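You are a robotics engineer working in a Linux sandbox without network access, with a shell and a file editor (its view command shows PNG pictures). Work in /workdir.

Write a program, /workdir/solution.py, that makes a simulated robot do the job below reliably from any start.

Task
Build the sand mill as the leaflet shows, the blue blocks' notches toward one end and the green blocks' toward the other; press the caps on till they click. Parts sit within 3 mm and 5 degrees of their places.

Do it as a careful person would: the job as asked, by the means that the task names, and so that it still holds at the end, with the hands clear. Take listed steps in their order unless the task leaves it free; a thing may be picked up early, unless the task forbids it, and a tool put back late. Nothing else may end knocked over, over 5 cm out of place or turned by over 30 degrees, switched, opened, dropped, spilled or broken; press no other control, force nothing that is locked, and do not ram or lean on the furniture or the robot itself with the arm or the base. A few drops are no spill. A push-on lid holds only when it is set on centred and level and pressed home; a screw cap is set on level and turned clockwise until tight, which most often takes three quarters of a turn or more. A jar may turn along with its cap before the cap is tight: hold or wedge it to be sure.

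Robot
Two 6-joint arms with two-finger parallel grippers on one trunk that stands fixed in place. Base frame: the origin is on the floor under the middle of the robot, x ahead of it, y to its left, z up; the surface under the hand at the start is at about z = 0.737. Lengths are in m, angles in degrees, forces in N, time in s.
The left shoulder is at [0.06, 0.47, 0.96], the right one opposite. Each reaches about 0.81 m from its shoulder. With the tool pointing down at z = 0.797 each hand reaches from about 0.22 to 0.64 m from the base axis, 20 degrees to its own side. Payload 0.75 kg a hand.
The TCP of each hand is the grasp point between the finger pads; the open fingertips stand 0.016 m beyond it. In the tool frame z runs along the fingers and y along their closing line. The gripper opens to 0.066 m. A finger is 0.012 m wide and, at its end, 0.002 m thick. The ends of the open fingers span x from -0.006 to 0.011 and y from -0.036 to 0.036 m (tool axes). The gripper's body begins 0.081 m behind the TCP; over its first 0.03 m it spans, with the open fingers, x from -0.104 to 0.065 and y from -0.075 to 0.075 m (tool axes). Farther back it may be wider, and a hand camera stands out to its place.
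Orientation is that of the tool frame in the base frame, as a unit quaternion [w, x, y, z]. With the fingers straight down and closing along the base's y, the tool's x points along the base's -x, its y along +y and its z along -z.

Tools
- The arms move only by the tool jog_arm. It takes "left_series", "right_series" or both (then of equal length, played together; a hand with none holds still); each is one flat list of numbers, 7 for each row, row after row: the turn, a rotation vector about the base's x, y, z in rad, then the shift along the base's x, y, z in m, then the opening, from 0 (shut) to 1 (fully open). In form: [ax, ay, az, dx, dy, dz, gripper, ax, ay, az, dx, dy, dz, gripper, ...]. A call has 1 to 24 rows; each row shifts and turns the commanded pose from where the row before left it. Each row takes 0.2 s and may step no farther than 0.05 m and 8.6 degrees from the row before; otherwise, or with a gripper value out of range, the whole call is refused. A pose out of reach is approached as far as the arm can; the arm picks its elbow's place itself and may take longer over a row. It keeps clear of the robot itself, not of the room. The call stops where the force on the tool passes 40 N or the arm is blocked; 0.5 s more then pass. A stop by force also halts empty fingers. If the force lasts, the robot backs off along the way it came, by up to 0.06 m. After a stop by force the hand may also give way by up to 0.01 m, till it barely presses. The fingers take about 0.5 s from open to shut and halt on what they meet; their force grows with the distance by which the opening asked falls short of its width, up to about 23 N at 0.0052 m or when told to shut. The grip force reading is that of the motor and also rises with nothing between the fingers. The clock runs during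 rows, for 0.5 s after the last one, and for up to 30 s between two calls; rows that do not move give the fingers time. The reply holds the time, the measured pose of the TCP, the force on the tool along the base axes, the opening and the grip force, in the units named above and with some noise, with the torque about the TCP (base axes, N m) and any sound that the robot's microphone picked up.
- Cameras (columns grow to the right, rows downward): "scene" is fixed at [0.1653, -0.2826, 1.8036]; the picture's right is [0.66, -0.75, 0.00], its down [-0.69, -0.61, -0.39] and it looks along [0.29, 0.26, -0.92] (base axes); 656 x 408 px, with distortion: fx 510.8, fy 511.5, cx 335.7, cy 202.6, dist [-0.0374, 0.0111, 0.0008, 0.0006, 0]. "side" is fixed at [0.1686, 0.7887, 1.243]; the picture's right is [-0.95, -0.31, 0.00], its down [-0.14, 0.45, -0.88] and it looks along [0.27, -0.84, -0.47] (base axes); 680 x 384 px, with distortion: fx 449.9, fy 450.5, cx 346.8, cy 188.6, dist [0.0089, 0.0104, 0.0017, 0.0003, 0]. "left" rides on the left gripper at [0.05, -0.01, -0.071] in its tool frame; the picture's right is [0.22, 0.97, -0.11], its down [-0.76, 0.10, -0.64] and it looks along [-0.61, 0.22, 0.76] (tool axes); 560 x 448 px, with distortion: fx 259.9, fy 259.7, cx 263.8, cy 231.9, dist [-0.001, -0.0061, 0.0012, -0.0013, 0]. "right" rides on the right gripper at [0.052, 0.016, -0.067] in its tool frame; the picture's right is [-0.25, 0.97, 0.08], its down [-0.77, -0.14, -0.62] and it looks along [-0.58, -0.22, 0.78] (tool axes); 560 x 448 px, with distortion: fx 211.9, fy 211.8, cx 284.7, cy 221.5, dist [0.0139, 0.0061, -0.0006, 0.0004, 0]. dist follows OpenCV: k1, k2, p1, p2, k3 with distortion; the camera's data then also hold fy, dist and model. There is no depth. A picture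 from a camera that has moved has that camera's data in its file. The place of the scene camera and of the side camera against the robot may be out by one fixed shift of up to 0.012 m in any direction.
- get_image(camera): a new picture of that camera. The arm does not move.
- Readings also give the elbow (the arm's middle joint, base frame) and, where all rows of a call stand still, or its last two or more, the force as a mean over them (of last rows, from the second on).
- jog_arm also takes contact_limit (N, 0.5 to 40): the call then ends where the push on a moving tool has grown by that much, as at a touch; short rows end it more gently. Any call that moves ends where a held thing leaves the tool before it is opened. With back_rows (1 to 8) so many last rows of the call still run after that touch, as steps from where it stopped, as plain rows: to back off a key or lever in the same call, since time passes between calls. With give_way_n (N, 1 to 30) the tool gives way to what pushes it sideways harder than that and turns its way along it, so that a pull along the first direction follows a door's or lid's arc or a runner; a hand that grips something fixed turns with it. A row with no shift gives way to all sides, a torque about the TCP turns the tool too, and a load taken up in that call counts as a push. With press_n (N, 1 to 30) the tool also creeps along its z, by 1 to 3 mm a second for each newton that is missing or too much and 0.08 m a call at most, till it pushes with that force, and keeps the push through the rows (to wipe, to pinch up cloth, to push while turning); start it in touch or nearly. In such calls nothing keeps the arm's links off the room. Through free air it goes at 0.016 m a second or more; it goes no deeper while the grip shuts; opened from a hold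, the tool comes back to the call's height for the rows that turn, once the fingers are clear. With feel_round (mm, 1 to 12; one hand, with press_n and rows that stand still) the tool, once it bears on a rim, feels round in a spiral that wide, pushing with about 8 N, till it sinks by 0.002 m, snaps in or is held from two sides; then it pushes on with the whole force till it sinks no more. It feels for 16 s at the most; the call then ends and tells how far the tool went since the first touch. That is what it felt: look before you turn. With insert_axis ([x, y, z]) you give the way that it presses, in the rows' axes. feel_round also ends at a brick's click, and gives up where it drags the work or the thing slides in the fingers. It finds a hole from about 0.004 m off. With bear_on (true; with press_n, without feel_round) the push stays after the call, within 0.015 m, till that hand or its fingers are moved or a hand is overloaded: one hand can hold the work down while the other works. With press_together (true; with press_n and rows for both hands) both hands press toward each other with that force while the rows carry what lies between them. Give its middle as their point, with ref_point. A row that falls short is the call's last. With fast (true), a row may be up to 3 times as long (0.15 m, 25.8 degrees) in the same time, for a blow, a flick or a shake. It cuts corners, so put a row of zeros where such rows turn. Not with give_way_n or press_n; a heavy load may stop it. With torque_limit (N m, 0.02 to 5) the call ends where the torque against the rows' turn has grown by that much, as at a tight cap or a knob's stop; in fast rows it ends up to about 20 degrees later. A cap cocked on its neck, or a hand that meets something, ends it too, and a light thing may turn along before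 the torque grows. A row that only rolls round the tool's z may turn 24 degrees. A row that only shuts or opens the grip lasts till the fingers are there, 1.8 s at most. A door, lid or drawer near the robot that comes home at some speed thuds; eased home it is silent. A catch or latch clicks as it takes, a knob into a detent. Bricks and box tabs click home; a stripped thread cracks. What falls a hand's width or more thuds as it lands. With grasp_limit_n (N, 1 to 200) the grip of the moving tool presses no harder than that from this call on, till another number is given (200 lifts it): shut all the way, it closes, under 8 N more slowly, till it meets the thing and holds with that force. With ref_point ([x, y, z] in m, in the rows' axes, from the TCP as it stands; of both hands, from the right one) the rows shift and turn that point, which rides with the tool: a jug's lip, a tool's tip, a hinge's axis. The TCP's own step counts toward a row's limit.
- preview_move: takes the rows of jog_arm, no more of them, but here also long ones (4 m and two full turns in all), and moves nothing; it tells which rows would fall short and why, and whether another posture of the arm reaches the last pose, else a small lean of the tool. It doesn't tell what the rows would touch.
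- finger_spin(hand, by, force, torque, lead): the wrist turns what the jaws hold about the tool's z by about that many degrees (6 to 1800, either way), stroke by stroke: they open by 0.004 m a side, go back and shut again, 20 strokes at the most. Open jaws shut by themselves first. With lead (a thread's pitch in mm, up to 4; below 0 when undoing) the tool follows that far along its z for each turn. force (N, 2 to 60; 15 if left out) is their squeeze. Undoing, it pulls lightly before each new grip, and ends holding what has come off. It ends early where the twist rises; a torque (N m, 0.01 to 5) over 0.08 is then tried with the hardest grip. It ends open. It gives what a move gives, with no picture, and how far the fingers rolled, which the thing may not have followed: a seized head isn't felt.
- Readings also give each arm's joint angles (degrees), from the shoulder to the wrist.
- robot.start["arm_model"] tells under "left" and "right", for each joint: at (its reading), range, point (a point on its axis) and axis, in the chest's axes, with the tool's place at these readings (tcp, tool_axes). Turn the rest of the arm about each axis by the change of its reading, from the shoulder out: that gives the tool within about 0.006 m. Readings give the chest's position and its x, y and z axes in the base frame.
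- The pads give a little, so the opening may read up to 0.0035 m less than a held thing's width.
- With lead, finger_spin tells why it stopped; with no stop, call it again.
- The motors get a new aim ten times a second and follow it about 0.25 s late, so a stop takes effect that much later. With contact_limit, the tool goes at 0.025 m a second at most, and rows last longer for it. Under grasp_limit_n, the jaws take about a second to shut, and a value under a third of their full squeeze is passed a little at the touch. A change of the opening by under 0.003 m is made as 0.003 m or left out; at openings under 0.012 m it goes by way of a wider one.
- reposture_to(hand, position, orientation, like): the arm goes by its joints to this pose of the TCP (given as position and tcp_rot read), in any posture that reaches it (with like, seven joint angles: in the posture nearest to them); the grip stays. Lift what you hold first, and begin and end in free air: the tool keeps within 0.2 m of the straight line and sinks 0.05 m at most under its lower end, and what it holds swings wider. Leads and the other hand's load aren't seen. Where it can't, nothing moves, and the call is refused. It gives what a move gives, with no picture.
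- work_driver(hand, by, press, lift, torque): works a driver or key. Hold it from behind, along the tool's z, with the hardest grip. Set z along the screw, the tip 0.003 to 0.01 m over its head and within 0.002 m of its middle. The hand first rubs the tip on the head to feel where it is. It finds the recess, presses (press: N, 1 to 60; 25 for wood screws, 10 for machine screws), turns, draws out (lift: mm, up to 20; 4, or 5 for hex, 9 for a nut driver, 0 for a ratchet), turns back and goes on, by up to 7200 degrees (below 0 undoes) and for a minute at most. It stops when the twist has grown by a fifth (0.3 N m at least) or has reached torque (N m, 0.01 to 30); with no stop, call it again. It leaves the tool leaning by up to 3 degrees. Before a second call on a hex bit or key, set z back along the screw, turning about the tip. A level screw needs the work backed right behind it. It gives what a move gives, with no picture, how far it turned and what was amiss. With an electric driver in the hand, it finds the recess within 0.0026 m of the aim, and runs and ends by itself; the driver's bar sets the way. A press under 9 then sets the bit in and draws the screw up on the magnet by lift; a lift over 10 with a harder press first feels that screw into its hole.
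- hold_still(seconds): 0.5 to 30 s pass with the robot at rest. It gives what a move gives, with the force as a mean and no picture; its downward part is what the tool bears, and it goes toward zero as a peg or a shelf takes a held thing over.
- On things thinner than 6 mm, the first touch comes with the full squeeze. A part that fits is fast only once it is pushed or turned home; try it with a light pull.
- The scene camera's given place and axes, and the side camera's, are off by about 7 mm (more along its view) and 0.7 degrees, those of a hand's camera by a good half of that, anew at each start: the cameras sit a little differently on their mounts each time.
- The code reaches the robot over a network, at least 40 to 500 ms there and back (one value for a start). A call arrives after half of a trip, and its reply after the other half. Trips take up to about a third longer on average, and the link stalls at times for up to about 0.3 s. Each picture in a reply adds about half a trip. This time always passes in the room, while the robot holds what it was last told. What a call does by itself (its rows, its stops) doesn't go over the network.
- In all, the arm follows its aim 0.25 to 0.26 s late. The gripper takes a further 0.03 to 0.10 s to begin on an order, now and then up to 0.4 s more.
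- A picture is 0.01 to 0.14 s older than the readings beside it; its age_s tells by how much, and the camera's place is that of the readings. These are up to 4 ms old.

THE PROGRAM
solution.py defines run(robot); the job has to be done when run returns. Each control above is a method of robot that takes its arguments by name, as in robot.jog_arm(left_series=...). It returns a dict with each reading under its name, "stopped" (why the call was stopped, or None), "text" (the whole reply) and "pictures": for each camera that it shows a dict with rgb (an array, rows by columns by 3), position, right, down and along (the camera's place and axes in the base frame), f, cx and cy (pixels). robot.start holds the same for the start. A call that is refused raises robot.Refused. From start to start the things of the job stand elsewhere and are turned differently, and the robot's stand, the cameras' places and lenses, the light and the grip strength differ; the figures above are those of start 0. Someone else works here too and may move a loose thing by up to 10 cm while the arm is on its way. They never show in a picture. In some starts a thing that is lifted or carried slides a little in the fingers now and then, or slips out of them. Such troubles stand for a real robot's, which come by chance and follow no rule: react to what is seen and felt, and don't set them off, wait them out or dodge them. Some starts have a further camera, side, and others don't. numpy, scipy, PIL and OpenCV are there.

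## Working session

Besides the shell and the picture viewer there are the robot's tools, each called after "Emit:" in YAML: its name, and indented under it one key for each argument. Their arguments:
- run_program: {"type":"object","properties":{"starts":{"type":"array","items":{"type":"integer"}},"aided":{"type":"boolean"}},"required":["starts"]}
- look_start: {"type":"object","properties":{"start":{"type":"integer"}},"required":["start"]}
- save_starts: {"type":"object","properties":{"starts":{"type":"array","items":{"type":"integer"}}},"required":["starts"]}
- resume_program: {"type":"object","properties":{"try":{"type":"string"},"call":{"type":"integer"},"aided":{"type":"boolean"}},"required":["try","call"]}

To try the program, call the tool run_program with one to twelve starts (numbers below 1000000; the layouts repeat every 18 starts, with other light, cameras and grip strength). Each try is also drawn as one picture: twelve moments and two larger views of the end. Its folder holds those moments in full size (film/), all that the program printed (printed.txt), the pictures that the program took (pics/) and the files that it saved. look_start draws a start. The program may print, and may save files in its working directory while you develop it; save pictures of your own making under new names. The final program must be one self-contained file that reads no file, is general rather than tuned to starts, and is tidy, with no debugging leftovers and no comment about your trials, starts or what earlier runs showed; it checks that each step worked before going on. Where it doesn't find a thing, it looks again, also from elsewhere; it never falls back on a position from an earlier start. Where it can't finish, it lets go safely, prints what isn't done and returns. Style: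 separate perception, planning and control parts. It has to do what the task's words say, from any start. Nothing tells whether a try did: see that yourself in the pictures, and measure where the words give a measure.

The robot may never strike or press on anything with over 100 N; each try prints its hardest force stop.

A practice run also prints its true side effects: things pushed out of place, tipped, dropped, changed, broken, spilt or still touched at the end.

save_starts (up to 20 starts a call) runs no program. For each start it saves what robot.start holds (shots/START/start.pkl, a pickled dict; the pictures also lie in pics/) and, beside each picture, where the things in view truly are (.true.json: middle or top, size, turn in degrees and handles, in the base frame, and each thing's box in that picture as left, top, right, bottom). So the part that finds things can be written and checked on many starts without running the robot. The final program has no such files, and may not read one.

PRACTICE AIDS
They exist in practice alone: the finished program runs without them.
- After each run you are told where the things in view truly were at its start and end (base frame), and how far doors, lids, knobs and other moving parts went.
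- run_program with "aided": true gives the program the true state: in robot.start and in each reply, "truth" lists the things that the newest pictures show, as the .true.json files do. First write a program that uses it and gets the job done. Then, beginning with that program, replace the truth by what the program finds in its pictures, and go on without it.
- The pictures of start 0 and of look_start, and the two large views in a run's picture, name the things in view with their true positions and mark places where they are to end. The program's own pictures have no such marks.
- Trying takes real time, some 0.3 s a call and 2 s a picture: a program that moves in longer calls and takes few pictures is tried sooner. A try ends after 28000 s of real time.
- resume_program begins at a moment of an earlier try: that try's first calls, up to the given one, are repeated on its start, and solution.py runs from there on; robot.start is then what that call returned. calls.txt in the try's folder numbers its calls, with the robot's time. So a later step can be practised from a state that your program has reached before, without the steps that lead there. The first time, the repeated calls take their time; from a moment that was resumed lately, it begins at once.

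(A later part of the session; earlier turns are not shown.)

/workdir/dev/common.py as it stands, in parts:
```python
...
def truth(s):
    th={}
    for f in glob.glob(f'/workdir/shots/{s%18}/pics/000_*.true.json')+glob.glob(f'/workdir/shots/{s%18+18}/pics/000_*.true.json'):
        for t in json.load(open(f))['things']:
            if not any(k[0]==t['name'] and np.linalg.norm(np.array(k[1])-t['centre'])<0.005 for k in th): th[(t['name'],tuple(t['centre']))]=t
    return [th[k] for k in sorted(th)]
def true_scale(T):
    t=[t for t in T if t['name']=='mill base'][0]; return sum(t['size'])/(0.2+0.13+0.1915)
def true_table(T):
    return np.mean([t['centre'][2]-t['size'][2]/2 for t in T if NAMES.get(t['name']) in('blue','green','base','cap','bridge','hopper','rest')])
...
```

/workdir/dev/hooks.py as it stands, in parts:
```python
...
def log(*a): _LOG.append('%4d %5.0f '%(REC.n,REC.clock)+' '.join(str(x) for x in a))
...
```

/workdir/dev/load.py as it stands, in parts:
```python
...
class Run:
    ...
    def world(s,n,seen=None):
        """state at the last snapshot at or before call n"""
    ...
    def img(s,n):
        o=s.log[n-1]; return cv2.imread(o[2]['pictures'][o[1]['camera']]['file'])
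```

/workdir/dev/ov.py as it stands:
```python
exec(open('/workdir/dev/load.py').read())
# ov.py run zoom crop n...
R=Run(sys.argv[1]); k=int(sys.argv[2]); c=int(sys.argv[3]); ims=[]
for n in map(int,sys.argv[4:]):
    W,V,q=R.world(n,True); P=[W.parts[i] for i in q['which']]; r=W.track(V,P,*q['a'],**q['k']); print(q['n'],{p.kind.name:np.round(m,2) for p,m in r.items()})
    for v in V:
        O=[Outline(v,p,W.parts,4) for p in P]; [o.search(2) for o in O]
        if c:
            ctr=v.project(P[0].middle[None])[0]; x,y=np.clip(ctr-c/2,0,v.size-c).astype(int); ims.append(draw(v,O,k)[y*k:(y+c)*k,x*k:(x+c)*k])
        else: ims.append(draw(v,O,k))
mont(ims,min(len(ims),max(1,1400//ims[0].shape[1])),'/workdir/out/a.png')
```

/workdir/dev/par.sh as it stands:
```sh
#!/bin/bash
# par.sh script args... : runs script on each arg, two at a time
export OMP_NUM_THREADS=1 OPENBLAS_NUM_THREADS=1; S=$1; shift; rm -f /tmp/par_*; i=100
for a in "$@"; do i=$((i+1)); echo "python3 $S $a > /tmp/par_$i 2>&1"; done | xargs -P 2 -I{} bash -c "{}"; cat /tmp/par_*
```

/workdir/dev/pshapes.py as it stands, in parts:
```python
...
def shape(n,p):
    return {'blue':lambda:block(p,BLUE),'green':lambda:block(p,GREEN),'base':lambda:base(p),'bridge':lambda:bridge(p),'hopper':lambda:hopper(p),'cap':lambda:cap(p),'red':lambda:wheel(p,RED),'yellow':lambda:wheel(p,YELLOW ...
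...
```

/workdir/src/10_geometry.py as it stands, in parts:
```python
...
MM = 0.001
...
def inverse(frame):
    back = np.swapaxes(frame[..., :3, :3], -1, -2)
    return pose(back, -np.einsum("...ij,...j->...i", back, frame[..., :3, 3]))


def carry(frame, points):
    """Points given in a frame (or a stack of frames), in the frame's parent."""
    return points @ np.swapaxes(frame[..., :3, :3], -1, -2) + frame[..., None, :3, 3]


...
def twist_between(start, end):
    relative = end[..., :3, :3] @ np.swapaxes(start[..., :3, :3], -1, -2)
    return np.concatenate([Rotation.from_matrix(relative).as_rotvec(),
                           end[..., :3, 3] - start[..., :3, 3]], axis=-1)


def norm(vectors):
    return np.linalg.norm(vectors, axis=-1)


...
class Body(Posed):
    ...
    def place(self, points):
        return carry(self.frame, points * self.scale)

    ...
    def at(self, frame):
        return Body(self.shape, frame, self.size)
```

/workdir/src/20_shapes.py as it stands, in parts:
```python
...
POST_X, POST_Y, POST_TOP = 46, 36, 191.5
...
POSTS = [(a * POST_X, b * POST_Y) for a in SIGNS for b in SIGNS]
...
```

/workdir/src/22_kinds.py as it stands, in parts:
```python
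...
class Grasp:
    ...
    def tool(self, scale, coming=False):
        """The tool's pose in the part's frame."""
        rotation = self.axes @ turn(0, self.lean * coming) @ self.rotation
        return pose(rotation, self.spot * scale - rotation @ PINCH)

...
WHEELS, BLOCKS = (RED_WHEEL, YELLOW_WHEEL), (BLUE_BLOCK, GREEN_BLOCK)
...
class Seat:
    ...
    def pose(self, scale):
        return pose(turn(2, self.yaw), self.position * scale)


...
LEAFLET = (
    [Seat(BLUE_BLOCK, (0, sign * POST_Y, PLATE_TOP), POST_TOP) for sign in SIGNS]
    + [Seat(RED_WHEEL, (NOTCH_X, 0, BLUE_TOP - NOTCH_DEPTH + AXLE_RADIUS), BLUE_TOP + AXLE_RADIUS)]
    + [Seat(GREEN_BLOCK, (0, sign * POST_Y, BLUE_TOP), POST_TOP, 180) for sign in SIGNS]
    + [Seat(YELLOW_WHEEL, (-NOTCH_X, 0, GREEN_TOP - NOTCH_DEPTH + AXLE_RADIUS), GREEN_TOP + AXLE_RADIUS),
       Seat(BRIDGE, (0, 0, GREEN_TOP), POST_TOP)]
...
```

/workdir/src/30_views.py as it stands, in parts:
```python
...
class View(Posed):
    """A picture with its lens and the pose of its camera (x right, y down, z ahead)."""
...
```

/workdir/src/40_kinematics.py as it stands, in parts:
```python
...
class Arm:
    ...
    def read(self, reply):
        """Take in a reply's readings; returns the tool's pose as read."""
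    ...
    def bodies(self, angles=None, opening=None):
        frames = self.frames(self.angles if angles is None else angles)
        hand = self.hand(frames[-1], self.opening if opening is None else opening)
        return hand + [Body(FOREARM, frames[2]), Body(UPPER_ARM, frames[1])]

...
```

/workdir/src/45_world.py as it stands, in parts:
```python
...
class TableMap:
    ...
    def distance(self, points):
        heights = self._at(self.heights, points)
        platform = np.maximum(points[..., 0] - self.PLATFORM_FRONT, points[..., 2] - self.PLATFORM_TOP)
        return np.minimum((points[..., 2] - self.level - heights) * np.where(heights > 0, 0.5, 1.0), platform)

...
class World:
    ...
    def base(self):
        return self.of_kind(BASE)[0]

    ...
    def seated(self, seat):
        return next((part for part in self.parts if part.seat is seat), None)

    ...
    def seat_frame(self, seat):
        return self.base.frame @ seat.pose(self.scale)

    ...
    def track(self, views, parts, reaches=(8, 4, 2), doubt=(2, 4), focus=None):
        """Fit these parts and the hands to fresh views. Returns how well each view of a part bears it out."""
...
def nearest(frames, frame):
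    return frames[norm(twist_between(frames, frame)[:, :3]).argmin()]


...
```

View /workdir/out/a.png

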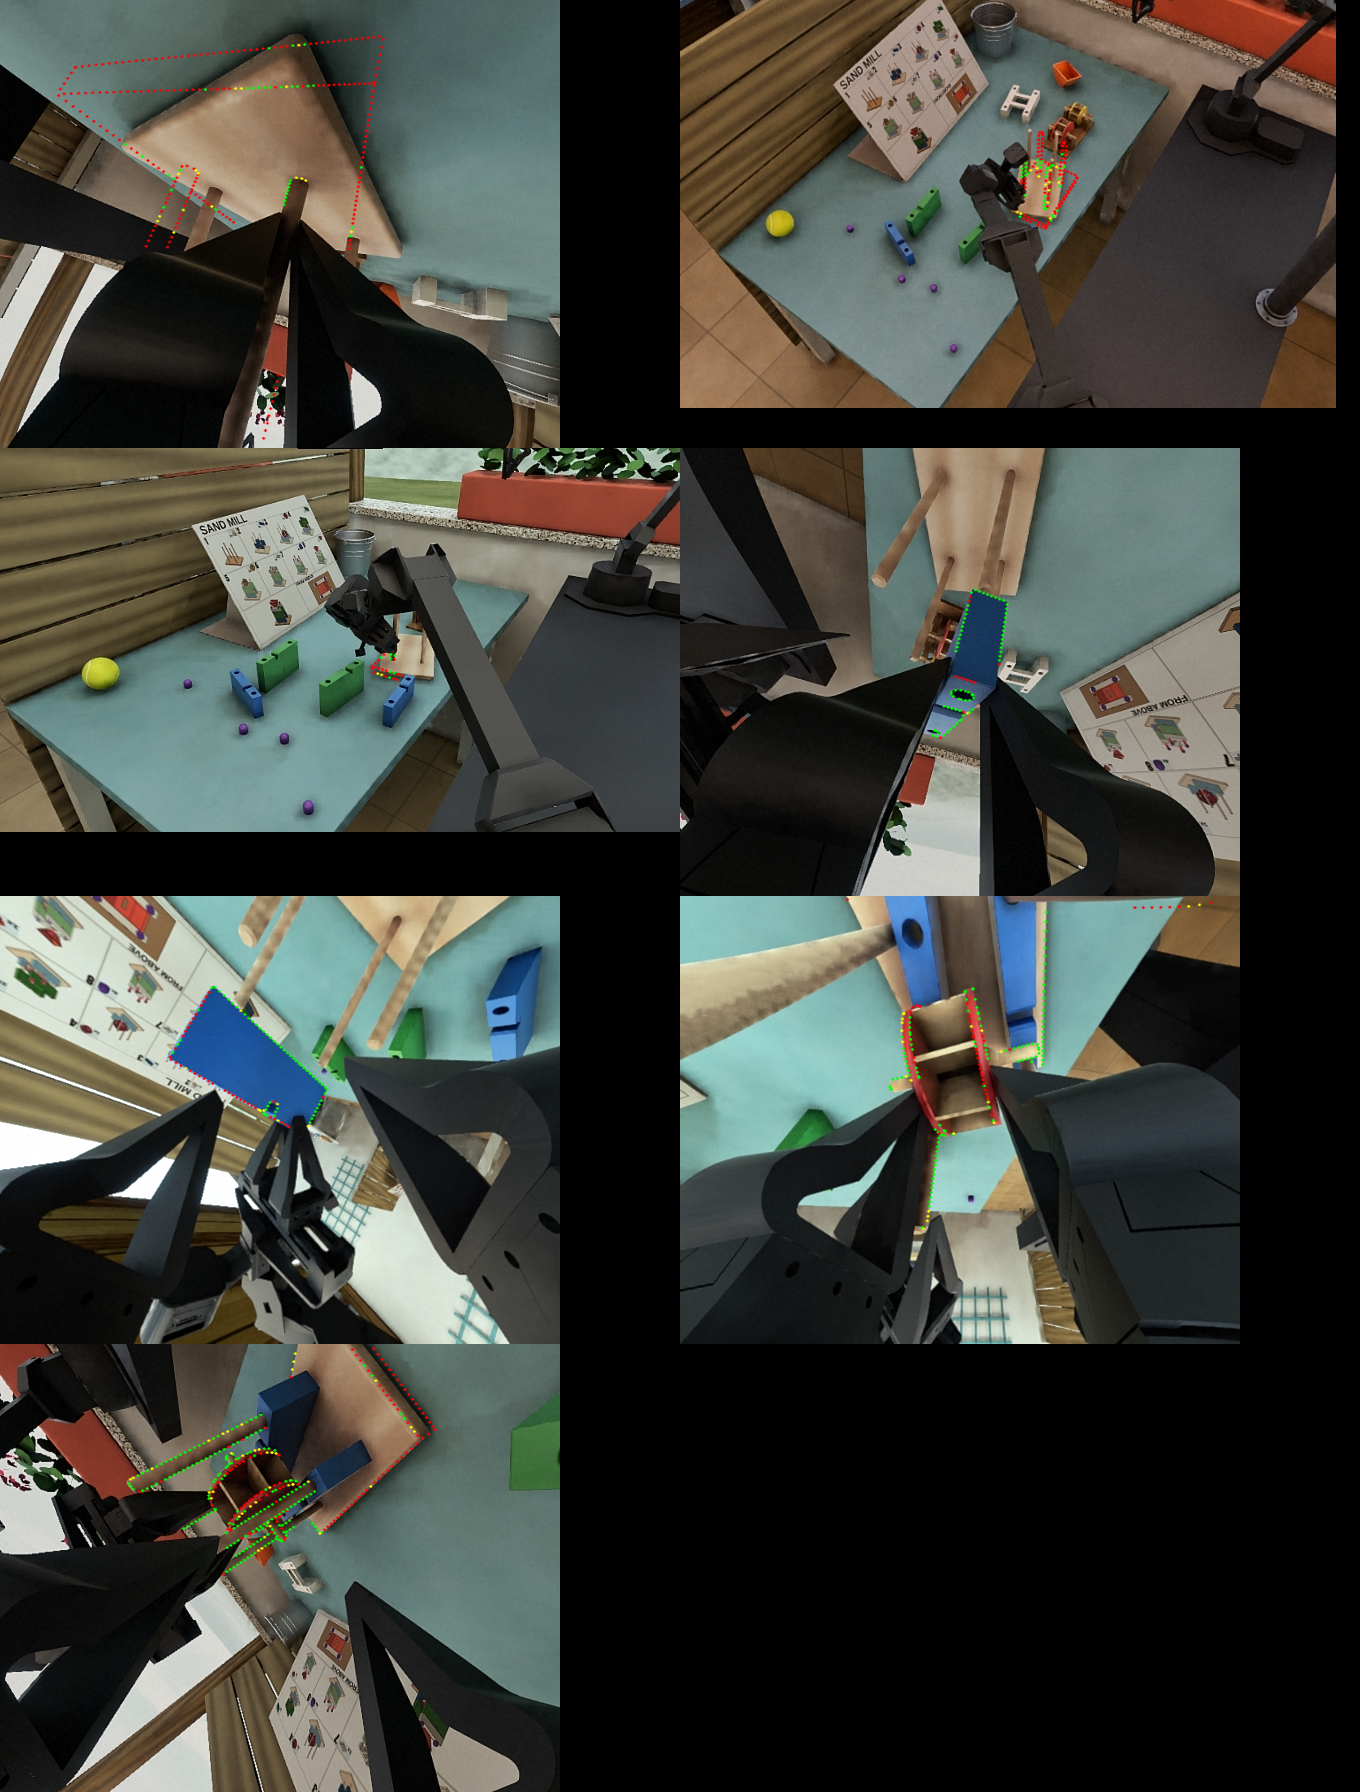

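```bash
cd /workdir && export OMP_NUM_THREADS=1 OPENBLAS_NUM_THREADS=1; cat > /tmp/t1.py <<'EOF'
exec(open('/workdir/dev/load.py').read())
R=Run('18_4')
for n in (219,228,236):
    W,V,q=R.world(n,True); P=[W.parts[i] for i in q['which']]; r=W.track(V,P,*q['a'],**q['k']); a=W.arms[1]
    print(n,[round(1000*W.base.distance(b.place(b.shape.skin)).min(),1) for b in a.bodies()])
    print(carry(inverse(a.tool()),W.base.place(np.array([(x,y,POST_TOP) for x,y in POSTS])*MM))*1000, 'cam',a.mount[:3,3]*1000,(inverse(a.read(R.start))@View(R.start['pictures']['right']).frame)[:3,3]*1000)
im=R.img(228); cv2.imwrite('out/a.png',cv2.resize((255*(im[:300,:340]/255.)**0.55).astype(np.uint8),None,fx=3,fy=3,interpolation=cv2.INTER_CUBIC))
EOF
python3 /tmp/t1.py; grep -n -B8 -A3 "force on the tool" runs/018_start109/log.txt | cut -c1-180 | head -40
```

```text
219 [np.float64(46.2), np.float64(46.2), np.float64(46.2), np.float64(46.2), np.float64(46.2), np.float64(46.2)]
[[ 64.88 -31.49  56.69]
 [ 64.33  35.08  55.71]
 [-18.68 -31.95  72.69]
 [-19.23  34.63  71.7 ]] cam [ 43.92  17.02 -74.45] [ 45.87  15.75 -70.96]
228 [np.float64(10.8), np.float64(10.3), np.float64(34.5), np.float64(19.1), np.float64(46.2), np.float64(46.2)]
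[[ 47.65 -28.97 -50.03]
 [ 46.85  37.54 -53.23]
 [-35.88 -29.21 -33.87]
 [-36.69  37.3  -37.07]] cam [ 43.92  17.02 -74.45] [ 45.87  15.75 -70.96]
236 [np.float64(10.1), np.float64(9.3), np.float64(29.0), np.float64(19.6), np.float64(46.2), np.float64(46.2)]
[[ 45.32 -26.75 -55.97]
 [ 44.6   39.79 -58.2 ]
 [-38.07 -27.1  -39.06]
 [-38.79  39.45 -41.29]] cam [ 43.92  17.02 -74.45] [ 45.87  15.75 -70.96]
25-  72 175 grip 0.0 -> 8.1
26-  76 180 see rss bas 18/22/22 d[-0.3 -0.8 -1. ] e[-20.3 -39.8 -2.3]-45.9 slack[-0.3 0.2 -0.3]
27-  76 180 release
28-  77 184 grip 23.2 -> 23.5
29-  79 186 see r bas 42 d[-0.4 0.2 0.5] e[-19.1 -39.3 -2.3]-46.3 slack[-0.3 0.1 -0.3]
30-  81 186 TRANSFER blue block left seat cost 5.5 from [459.9 113.6] to [403.7 -82. ] spot [48. 0. 44.] tilt 29 lean 0
31-  81 186 seize
32-  84 199 see l blu 97 d[-0.5 -0.8 -0.1] e[-3.9 2.5 -1.5]-0.4 slack[0.1 0. 0.1]
33:  85 202 ## ['stopped in row 8 (left hand): the force on the tool passed its limit at 55 N (the readings are from after the stop); the commanded pose is now the measured one']
34:  85 202 !!SETBACK left arm: stopped in row 8 (left hand): the force on the tool passed its limit at 55 N (the readings are from after the stop); the commanded pose is now the m
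35-  85 202 back_out
36-  85 202 release
37-  86 204 grip 32.4 -> 32.7
38-  89 206 FIND blue block
39- 100 236 found True 0 [458.8 114.2 768.5] e[-4.2 3.2 -1.5]-0.2 TRUE [([0.27, 0.145, 0.77], -77.0, 0), ([0.463, 0.111, 0.77], -127.0, 0)]
40- 100 236 TRANSFER blue block left seat cost 6.9 from [458.8 114.2] to [403.7 -82. ] spot [48. 0. 44.] tilt 29 lean 0
41- 100 236 seize
42- 102 252 see l blu 97 d[-0.3 -0. -0.8] e[-4.2 2.4 -1.5]-0.4 slack[0. 0.1 -0. ]
43: 103 255 ## ['stopped in row 7 (left hand): the force on the tool passed its limit at 43 N (the readings are from after the stop); the commanded pose is now the measured one']
44: 103 255 !!SETBACK left arm: stopped in row 7 (left hand): the force on the tool passed its limit at 43 N (the readings are from after the stop); the commanded pose is now the m
45- 103 255 back_out
46- 103 255 release
47- 104 256 grip 32.4 -> 32.7
48- 107 259 FIND blue block
49- 118 289 found True 0 [458.7 114.3 768.5] e[-4.3 3.3 -1.5]-0.2 TRUE [([0.27, 0.145, 0.77], -77.0, 0), ([0.463, 0.111, 0.77], -127.0, 0)]
50- 118 289 TRANSFER blue block left seat cost 7.6 from [458.7 114.3] to [403.7 -82. ] spot [48. 0. 36.] tilt 29 lean 0
51- 118 289 seize
52- 120 304 see l blu 97 d[-0.3 0.1 -0.9] e[-4.2 2.4 -1.5]-0.5 slack[-0. 0.1 -0. ]
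53: 121 307 ## ['stopped in row 8 (left hand): the force on the tool passed its limit at 41 N (the readings are from after the stop); the commanded pose is now the measured one']
54: 121 307 !!SETBACK left arm: stopped in row 8 (left hand): the force on the tool passed its limit at 41 N (the readings are from after the stop); the commanded pose is now the m
55- 121 307 back_out
56- 121 307 release
57- 122 308 grip 32.4 -> 32.7
58- 125 311 FIND blue block
59- 136 341 found True 0 [459. 114.1 768.5] e[-4. 3.1 -1.5]-0.2 TRUE [([0.27, 0.145, 0.77], -77.0, 0), ([0.463, 0.111, 0.77], -127.0, 0)]
60- 136 341 TRANSFER blue block left seat cost 8.4 from [459. 114.1] to [403.7 -82. ] spot [48. 0. 44.] tilt 29 lean 0
61- 136 341 seize
62- 138 356 see l blu 97 d[-0.2 -0.1 -0.6] e[-4.1 2.6 -1.5]-0.4 slack[0. 0.1 -0. ]
63: 139 359 ## ['stopped in row 7 (left hand): the force on the tool passed its limit at 51 N (the readings are from after the stop); the commanded pose is now the measured one']
64: 139 359 !!SETBACK left arm: stopped in row 7 (left hand): the force on the tool passed its limit at 51 N (the readings are from after the stop); the commanded pose is now the m
```

View /workdir/out/a.png

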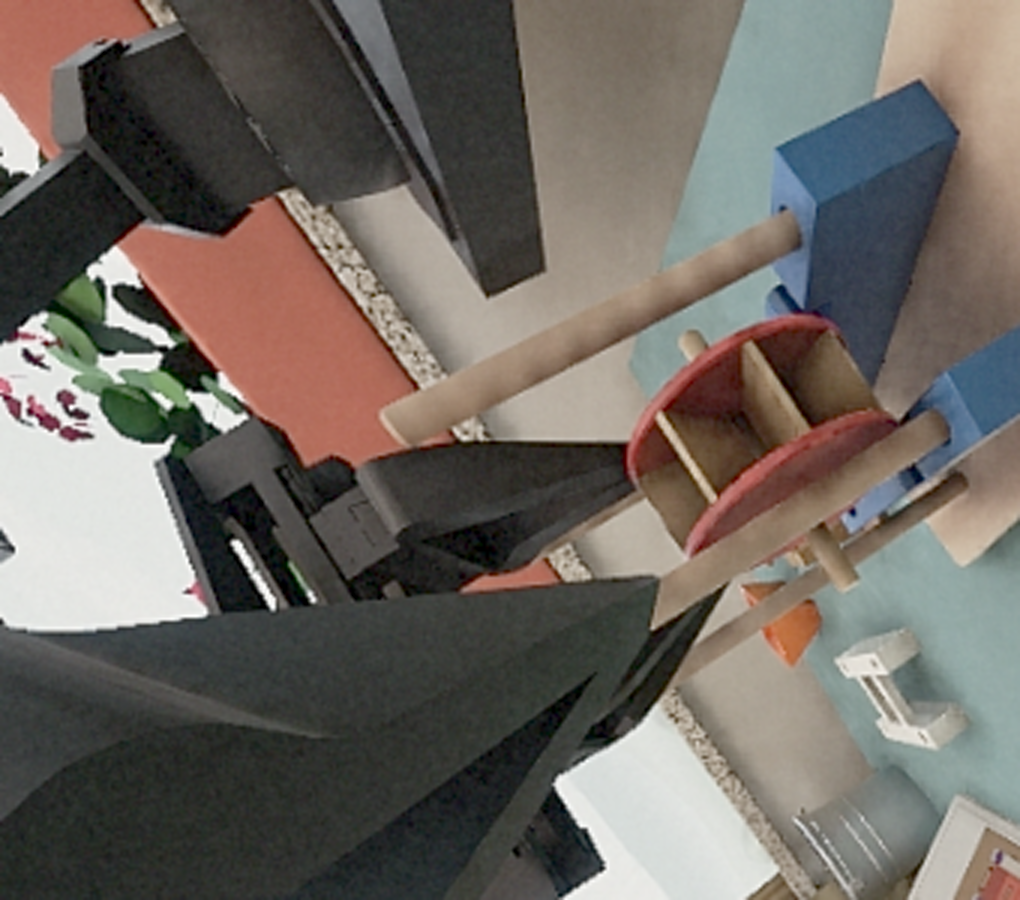

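```bash
cd /workdir && export OMP_NUM_THREADS=1 OPENBLAS_NUM_THREADS=1; cat > dev/lg.sh <<'EOF'
#!/bin/bash
# lg.sh run from to
d=$(printf "/workdir/runs/%03d_start%s" ${1%_*} ${1#*_}); awk -v a=$2 -v b=$3 '$1>=a && $1<=b' $d/log.txt | sed 's/ slack\[.*//' | cut -c1-${4:-200}
EOF
chmod +x dev/lg.sh; dev/lg.sh 18_108 296 304; echo; dev/lg.sh 18_108 700 711; echo;  dev/lg.sh 18_113 405 414; python3 dev/ov.py 18_108 2 280 304 711
```

```text
 296 443 see rl red 72/57 d[-0. 0.7 0.1 0. -0. -0. ] e[-2.2 -0.3 1.5] bas 91/85 d[0. -0. 0.1] e[-2.6 -0.1 -0.4]-0.3
 297 445 glide z840 miss [-0.1 0.2 0.2 -0.7 -0.6 -0.9] F [1.8 2.6 2.8]
 299 445 see rl red 68/67 d[0.1 -0.5 0.2 -0.2 -0.1 -0. ] e[-2.3 -0.6 1.7] bas 90/80 d[0. 0. 0.] e[-2.6 -0.1 -0.5]-0.2
 300 447 glide z836 miss [-0.1 -0.1 0.2 -0.7 -0.3 -2. ] F [4.7 8.4 4.3]
 300 447 release
 301 448 grip 50.1 -> 50.4
 304 450 see rl red 66/61 d[0.1 -0.4 0.5] e[-2.6 -0.2 2. ] bas 71/89 d[-0.1 0.3 -0.1] e[-2.2 -0.2 -0.4]-0.4
 304 450 !!SETBACK the red wheel doesn't sit right
 304 450 back_out
 304 450 release

 700 996 glide z978 miss [-0. -0.1 -0.4 -0.9 -1.1 -1. ] F [9.1 11.8 1.4]
 700 996 align
 701 996 settle 1 [0.3 -0.3 -0. -0.4 0.4 -0.9]
 703 996 see rl hop 81/88 d[0. -0.1 0. -0.2 -0.1 0.1] e[-1.6 0.8 -1.8]-0.5 bas 79 d[-0. -0.1 0.3] e[-1.4 0.3 -0.3]-0.5 bri 75/70 d[0. 0. -0. -0.1 0.3 -0. ] e[-2.4 0.3 -1.8]-0.5
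 704 999 glide z966 miss [-0.3 0.1 -0. -1.3 -0.4 -0.7] F [1.5 1.7 4.2]
 706 999 see rl hop 79/82 d[0. -0. -0. -0. -0. 0.1] e[-2.1 0.8 -1.1]-0.5 bas 79 d[0. 0.2 0.1] e[-1.1 0.4 -0.4]-0.5 bri 79/75 d[0. 0. 0. 0.2 0.1 -0. ] e[-2.1 0.4 -1.8]-0.5
 707 1000 glide z964 miss [-0.2 0.2 0. -1. -0.1 -2.2] F [-1. -2.8 5.1]
 707 1000 release
 708 1002 grip 66.0 -> 65.5
 711 1003 see rl hop 84/80 d[0. 0.1 0.5] e[-1.1 0.7 -1.6]-0.5 bas 79 d[-0. 0.1 -0.1] e[-1.1 0.3 -0.3]-0.5 bri 75/48 d[0. -0. -0. 0.1 -0.1 0. ] e[-2. 0.3 -1.8]-0.5
 711 1003 !!SETBACK the hopper doesn't sit right
 711 1003 back_out
 711 1003 release

 406 724 see rl bri 95/89 d[0. -0. 0. -0. -0. -0.] e[-2.1 -0.8 1.5]-0.4 bas 86/91 d[0. 0.2 -0.4] e[-1. -1.9 -0.3]-0.3
 407 726 glide z942 miss [-0.3 -0.1 0.1 0.8 -1.3 -0.6] F [0.8 2. 2.9]
 408 728 glide z924 miss [-0.4 0. 0.1 0.6 -1.2 -3.2] F [0.5 5.1 4.9]
 410 728 see rl bri 93/86 d[-0.7 0.2 0.1 0.2 0.3 0.2] e[-1.7 -0.7 2.1]-0.4 bas 91/82 d[-0.1 -0.2 0.7] e[-1.3 -1.2 -0.3]-0.3
 410 728 release
 411 730 grip 26.0 -> 26.4
 414 732 see rl bri 94/85 d[0. -0.3 0.1] e[-2. -0.6 2.1]-0.4 bas 73/82 d[0.1 -0.5 -0.1] e[-1.7 -1.3 -0.3]-0.3
 414 732 !!SETBACK the bridge doesn't sit right
 414 732 back_out
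 414 732 release
304 {'red wheel': array([0.66, 0.61]), 'base': array([0.72, 0.89])}
711 {'hopper': array([0.84, 0.8 ]), 'base': array([0.79]), 'bridge': array([0.76, 0.49])}
```

View /workdir/out/a.png

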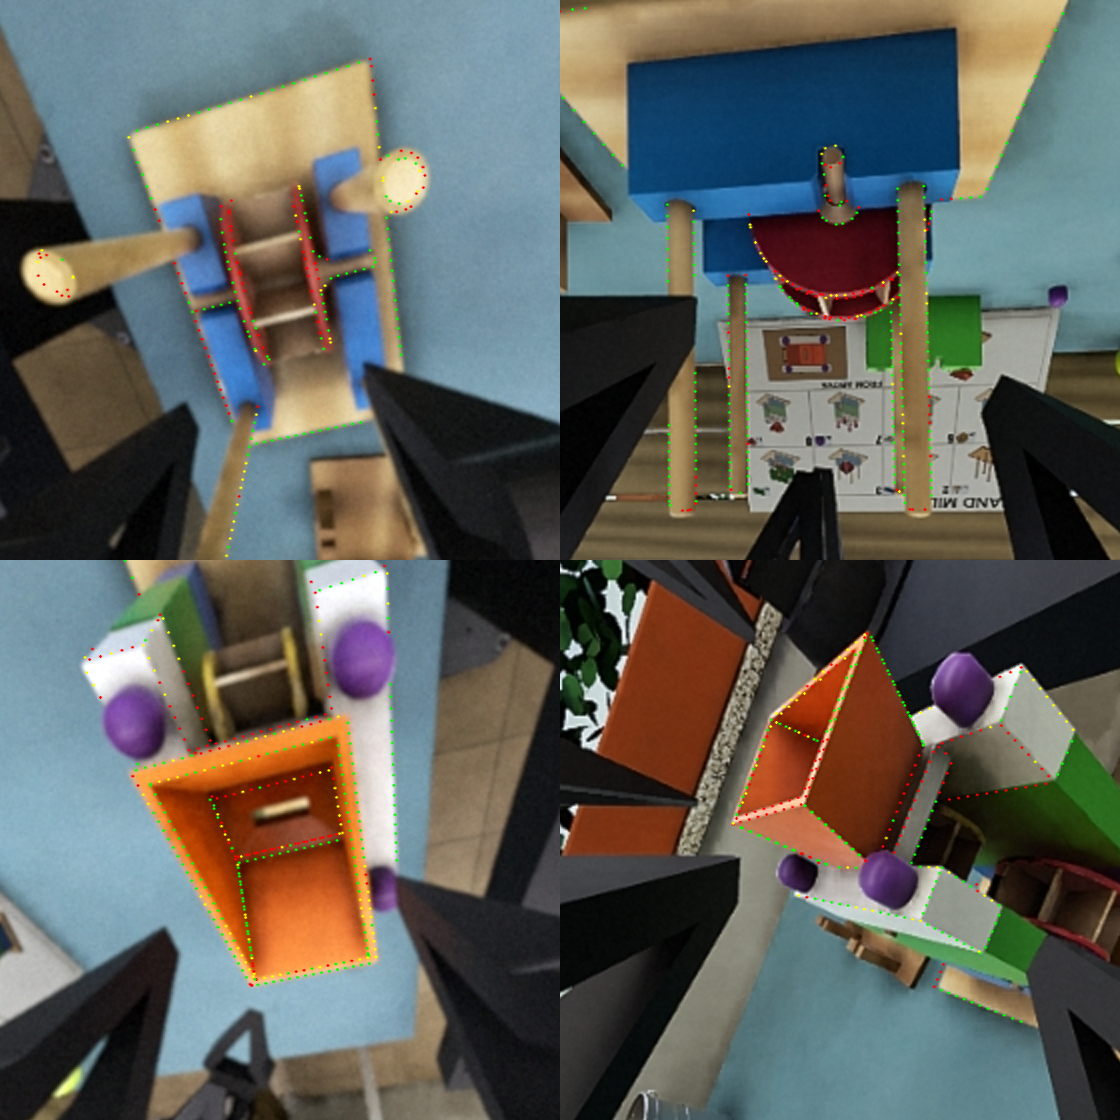

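```bash
cd /workdir && export OMP_NUM_THREADS=1 OPENBLAS_NUM_THREADS=1; cat > dev/t_seat.py <<'EOF'
exec(open('/workdir/dev/load.py').read())
for r in sys.argv[1:]:
    R=Run(r); S=R.snaps; s=int(r.split('_')[1]); T=truth(s); ts=true_scale(T)
    print(r,'scale %.3f true %.3f'%(S[-1]['size'][0],ts),'level %.1f'%((S[-1]['level'][0]-true_table(T))*1000))
    out=[]
    for i,q in enumerate(S[1:],1):
        if S[i-1].get('step')=='release' and 'views' in q and len(q['which'])>1:
            W,V,q=R.world(q['n'],True); P=[W.parts[i] for i in q['which']]; m=W.track(V,P,*q['a'],**q['k']); p=P[0]
            seat=[x for x in LEAFLET if not W.seated(x)][0]; F=W.seat_frame(seat)
            d=twist_between(pose(),inverse(F)@nearest(p.frame@p.kind.symmetries,F))*U
            out.append('%s z%.1f xy%.1f,%.1f t%.1f max%.1f'%(p.kind.name[:3],d[5],d[3],d[4],norm(d[[0,2]] if p.kind in WHEELS else d[:3]),1000*p.at(F).distance(p.place(p.shape.corners)).max()))
    print('   ',' | '.join(out))
EOF
bash dev/par.sh dev/t_seat.py 18_108 18_110 18_113 18_114 18_115 18_117 17_15 17_3
```

```text
18_108 scale 1.004 true 1.012 level -0.0
    blu z1.6 xy-0.2,-0.4 t0.8 max2.2 | blu z0.7 xy-2.0,0.6 t0.5 max2.6 | red z2.3 xy1.0,-0.0 t0.6 max3.0 | gre z0.0 xy1.0,-0.4 t0.3 max1.6 | gre z-0.3 xy0.8,0.6 t0.4 max1.3 | yel z-0.6 xy-0.8,-0.3 t0.4 max1.3 | bri z2.4 xy0.5,-0.2 t0.2 max2.7 | hop z2.0 xy0.8,-1.2 t1.1 max3.3 | hop z2.6 xy0.7,-0.1 t0.7 max3.3 | hop z1.9 xy1.2,-1.1 t1.0 max3.2 | hop z2.5 xy0.7,-0.2 t0.5 max3.1 | hop z2.7 xy-0.3,-0.8 t0.1 max3.1
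18_110 scale 0.934 true 0.940 level -0.7
    blu z1.9 xy-1.4,0.4 t0.6 max2.9 | blu z1.8 xy-0.7,0.0 t0.6 max2.3 | red z1.0 xy-0.3,-0.1 t0.8 max1.7 | gre z1.8 xy0.7,-0.1 t0.2 max2.1 | gre z0.9 xy0.0,-0.3 t0.6 max1.5 | yel z-1.2 xy-1.0,-1.3 t0.6 max2.2 | bri z2.4 xy-0.4,0.9 t0.2 max3.0 | bri z2.8 xy0.6,0.5 t0.1 max3.2 | bri z1.9 xy-3.0,-0.9 t0.2 max3.9
18_113 scale 1.004 true 1.012 level 0.2
    blu z1.3 xy0.1,-0.9 t0.6 max1.8 | blu z1.5 xy-0.5,-0.8 t0.6 max2.3 | red z1.6 xy1.2,-0.7 t0.1 max2.2 | gre z1.5 xy-0.0,0.1 t0.4 max1.8 | gre z1.8 xy1.0,-0.2 t0.5 max2.4 | yel z1.8 xy-0.1,-0.3 t0.6 max2.0 | bri z2.9 xy0.6,0.4 t0.3 max3.5 | hop z3.0 xy0.7,-0.8 t0.3 max3.6 | hop z3.0 xy-0.4,-0.0 t0.7 max3.6 | hop z2.2 xy-1.0,-0.9 t0.9 max3.2
18_114 scale 1.031 true 1.035 level -1.4
    blu z2.3 xy0.9,-0.2 t0.4 max2.6 | blu z0.2 xy-0.0,0.7 t0.8 max1.3 | red z1.1 xy-0.8,0.8 t0.6 max1.9 | gre z1.9 xy-0.4,-0.1 t0.2 max2.2 | gre z-0.9 xy0.0,0.3 t0.2 max1.3 | yel z-0.6 xy0.2,-0.1 t0.6 max1.1 | bri z1.7 xy0.8,-0.4 t0.4 max2.4 | hop z2.2 xy-0.9,-0.7 t0.7 max2.9
18_115 scale 0.955 true 0.961 level -0.3
    blu z0.2 xy0.1,-0.5 t0.5 max1.2 | blu z0.5 xy-0.3,-0.0 t0.6 max1.1 | red z1.4 xy-0.2,0.9 t0.1 max2.0 | gre z0.6 xy0.8,-0.5 t0.4 max1.6 | gre z-0.2 xy-0.3,0.0 t0.5 max1.1 | yel z-0.8 xy-0.6,-1.1 t0.2 max1.7 | bri z2.0 xy-0.1,-0.6 t0.3 max2.5 | hop z2.0 xy-0.6,0.7 t0.7 max2.6
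18_117 scale 1.051 true 1.060 level -0.7
    blu z1.6 xy0.2,0.6 t0.1 max2.2 | blu z-0.3 xy-0.8,1.2 t0.9 max2.5 | red z1.2 xy-2.1,1.1 t0.2 max2.8 | gre z-0.4 xy0.1,0.3 t0.4 max1.2 | gre z0.5 xy0.4,0.3 t0.4 max1.4 | yel z-0.2 xy-1.0,-1.2 t0.6 max2.1 | bri z2.8 xy0.7,-0.9 t0.1 max3.3 | bri z2.6 xy-0.6,0.5 t0.2 max3.1 | bri z1.6 xy0.7,-0.7 t0.3 max2.5 | hop z2.0 xy0.6,0.8 t0.4 max2.6
17_15 scale 0.919 true 0.924 level 0.3
    blu z2.2 xy-0.1,0.2 t0.5 max2.6 | blu z1.5 xy0.5,-0.1 t0.2 max1.9 | red z0.8 xy0.3,1.3 t0.2 max1.8 | gre z-0.5 xy-1.0,0.2 t0.5 max1.5 | gre z-0.5 xy0.0,0.1 t0.4 max1.0 | yel z-0.4 xy0.3,-0.3 t0.1 max0.9 | bri z2.7 xy0.0,0.2 t0.1 max2.9 | cap z1.7 xy0.3,-0.1 t0.6 max1.9 | hop z1.6 xy1.1,-0.2 t0.6 max2.5
17_3 scale 1.009 true 1.014 level -1.6
    blu z1.7 xy-0.8,0.1 t1.1 max2.7 | blu z1.5 xy0.3,0.4 t0.4 max2.3 | red z1.4 xy0.9,0.8 t0.1 max2.1 | gre z1.5 xy-0.3,0.6 t0.3 max2.1 | gre z1.4 xy0.4,0.6 t0.2 max2.1 | yel z-0.9 xy0.5,0.4 t0.5 max1.5 | bri z1.9 xy0.2,-0.3 t0.1 max2.3 | hop z2.0 xy0.8,-1.2 t0.6 max2.9
```

```bash
cd /workdir && dev/lg.sh 18_110 421 498 150 | grep -v "see rl" ; dev/lg.sh 18_110 590 790 170 | awk 'NR<14 || /glide|align/ || NR%6==0' | head -60
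```

```text
 421 637 TRANSFER bridge right seat cost 1.5 from [527. -355.4] to [377.9 -107.8] spot [22. 0. 29.] tilt 0 lean 0
 421 637 seize
 424 646 see r bri 86 d[0.1 -0.3 0.2] e[7.7 3.7 -0.8]0.1
 425 648 glide z785 miss [-0.2 -0. -0.4 0.5 -2.7 -1.2] F [-8.9 -3.5 2.5]
 426 648 see r bri 89 d[-0. 0. 0.3] e[7.8 4. -0.8]0.1
 428 651 settle 2 [0.4 0.9 -0.1 0.7 -0.2 -1.1]
 429 652 grip 0.0 -> 10.5
 430 654 glide z822 miss [-1. 0.4 -0.2 -2.4 -3.6 -10.5] F [0.7 0. -5.3]
 430 654 insert
 431 654 see r bri 92 d[-0.2 -0.2 -0.1 0.1 0.1 -0.6] e[7.2 3.8 -0.9]0.4
 431 654 carry_over
 439 669 glide z975 miss [0.2 1.9 0.6 -0.8 1.1 -2.2] F [8.3 12.5 1.6]
 439 669 align
 445 676 settle 6 [0.5 1.2 -0.1 -0.9 1.2 1.7]
 453 683 settle 6 [0.2 0.5 0.3 -3.5 2.7 0.8]
 457 686 settle 2 [0.4 0.3 0.1 0.6 0.3 0.9]
 465 693 settle 6 [-0.5 0.7 -0.2 -2. 0. -2.7]
 468 695 glide z966 miss [-0.5 0.9 0.9 -1.3 2.4 -3.9] F [5.8 3.3 14.5]
 473 697 glide z971 miss [0.8 0.8 0.4 -0.2 0.4 0.1] F [-8. -10.5 -2.9]
 473 697 align
 474 698 settle 1 [-0. -0.1 0.5 -0.4 0.3 0.5]
 482 705 settle 6 [-0.3 0.2 0.1 -1.5 2. 0.4]
 485 707 settle 1 [-0.1 -0. 0.3 -0.1 0.9 0.5]
 488 709 glide z958 miss [0.7 0.3 -0.3 1.2 1.4 4.7] F [1.3 3.5 3.6]
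 491 711 glide z938 miss [-0. -0.1 0. 1.5 1.6 2.6] F [2.9 2.1 3.6]
 492 712 glide z924 miss [-0.1 0.7 0.3 -0.2 1.1 -3.4] F [1.6 1.9 8.6]
 494 712 release
 495 714 grip 25.2 -> 25.5
 498 716 !!SETBACK the bridge doesn't sit right
 498 716 back_out
 498 716 release
 590 893 found True None  [365.4 -113.9 901.2] e[38.4 -21.9 -0.8]1.0 TRUE [([0.327, -0.092, 0.902], 145.0, 0)]
 590 893 TRANSFER bridge right seat cost 3.2 from [365.1 -113.7] to [377.6 -108.5] spot [-42. 36. 22.] tilt 0 lean 0
 590 893 seize
 592 903 see r bri 34 d[-0.9 1.1 0.1] e[39.4 -21.7 -0.1]0.1
 593 905 glide z916 miss [-0.8 -0.5 0.5 5.4 2.7 -3.8] F [0.9 2.3 7.5]
 594 905 see r bri 37 d[-0.3 -0.1 1. ] e[39.2 -20.8 0.6]-0.2
 598 910 settle 4 [-1.7 1.7 0.2 1.4 0.6 -4.2]
 599 912 grip 0.0 -> 18.2
 600 914 glide z980 miss [0.2 -0.5 0.3 0.1 1.3 3.7] F [1.6 0.6 -12.7]
 600 914 insert
 601 914 see r bri 36 d[-0.3 -0.1 -0.4 1.1 -0.1 3.2] e[37.3 -21.9 -1.2]0.7
 601 914 see r bri 14 d[0.1 -0. -0.7 -0.9 -0.2 1. ] e[39.4 -24.2 11.5]0.3
 601 914 see r bri 41 d[-0.2 2.1 -0.7 -1.8 -0.5 3.7] e[37.2 -21.6 -11.8]1.8
 601 914 see r bri 27 d[-0.1 -0.4 0.3 -0.4 0.4 1.3] e[28.3 -16.8 39.2]-4.4
 606 925 see rl bri 23/22 d[-0.1 4.7 -0.2 0.4 -0.1 2.4] e[42.4 -19.1 7.9]1.3
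 606 925 see rl bri 22/14 d[0.1 -2.9 -0.6 2.2 -0.3 0.4] e[29.7 -10.9 37.4]3.8
 609 928 glide z967 miss [1.3 -1.4 -0. 3. 6. 11.3] F [-0.5 0. -4.6]
 609 928 align
 628 944 see rl bri 34/41 d[-0.1 -0.1 0.1 -0. 0. -0.1] e[40.4 -17.5 -0.3]0.7 bas 46/3 d[-1.1 -4.1 -6. ] e[36.9 -18.8 -30.2]-0.1
 634 950 glide z954 miss [0.7 -0.2 -0. 1.5 3.4 3.5] F [11. 14.2 -6.7]
 637 952 glide z934 miss [0.8 -0.2 0.7 -3.6 9.1 -1.2] F [-0.1 -0.6 4.7]
 638 954 glide z921 miss [0.8 -0. 0.8 -3.4 9.2 -3.3] F [3.2 -1.5 7.5]
 641 956 glide z931 miss [-0.2 0.4 0.2 -0.7 -0.1 -5.5] F [-0.1 -0.9 -12.3]
 641 956 align
 653 967 settle 6 [-0.2 -0.3 0. -1.7 1. 0.3]
 672 984 glide z921 miss [-0. 0.3 0.1 -1.5 1.7 -1.8] F [4.1 -1.2 10.9]
 675 985 glide z921 miss [-0.1 0.2 -0.3 -2.6 0.9 -2.2] F [-5.9 -16. 1.9]
 679 988 !!SETBACK the bridge doesn't sit right
 697 1031 TRANSFER bridge right seat cost 2.5 from [345.7 -120.7] to [357.6 -127.4] spot [42. 36. 22.] tilt 15 lean 0
 700 1044 glide z917 miss [-1.6 0.8 -1.8 12.7 -8.6 -16.5] F [-5.2 3. 27. ]
 706 1052 grip 0.0 -> 18.5
 707 1054 glide z982 miss [-0.4 0. -0.9 7.3 -5.8 -6.3] F [0.8 -0.1 -7.1]
 708 1054 see r bri 28 d[-0.4 1. 0. 3. -0.5 0.5] e[18.3 -6.3 30.7]1.0
 708 1054 see r bri 53 d[-0.2 1.1 0.2 3.5 -0. 4.3] e[-7.8 10.8 60.1]-5.6
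 713 1070 see rl bri 31/15 d[0.1 -2.4 0.4 -1.5 0.2 3.9] e[-7.5 14.9 25.7]-2.6
 713 1070 see rl bri 33/12 d[-0. -1. 0.4 4.1 0.1 2.2] e[23.6 -4.7 58.4]-31.7
 717 1082 glide z968 miss [0.4 0.2 -1.2 2. -3.6 3.5] F [-1.1 -8. -2.1]
 717 1082 align
 725 1088 see rl bri 42/43 d[-1. 1.6 0.4 0.9 1. -0.3] e[14.9 -6.4 -0.9]-1.3 bas 18/13 d[-1.1 -2.2 -2.3] e[33.8 -17. -1.2]3.7
 744 1104 see rl bri 51/43 d[-0.3 -1. -0.5 -0.5 0.3 -0.6] e[13.9 -4.6 -0.1]0.3 bas 13/11 d[-0.2 -0.7 0.3] e[33. -18.5 -1.2]2.3
 745 1106 glide z957 miss [0.1 0. -0.4 1.4 -0.6 -0.7] F [0.3 4. 7.9]
 750 1108 glide z968 miss [-0.2 0.4 0.7 -2.4 0.3 -1.3] F [-0.8 0.4 -5.6]
 750 1108 align
 751 1110 settle 1 [-0.3 -0.4 0.4 0.4 0.1 -0.7]
 767 1122 settle 3 [0.3 -0.1 0.1 0. -0.8 0. ]
 770 1124 glide z956 miss [-0.1 0.1 -0.5 3.6 -2.6 -1.7] F [-0.3 5.7 9.3]
 775 1127 glide z967 miss [-0.4 0.2 0.4 -3.8 0.7 -2.9] F [0.2 3.5 -5.1]
 775 1127 align
 788 1136 see rl bri 98/84 d[-0. 0. -0. 0. 0. 0.] e[5.3 3.6 0.2]0.8 bas 20/15 d[0.7 0.5 -1.1] e[35.5 -23.3 -1.2]2.3
```

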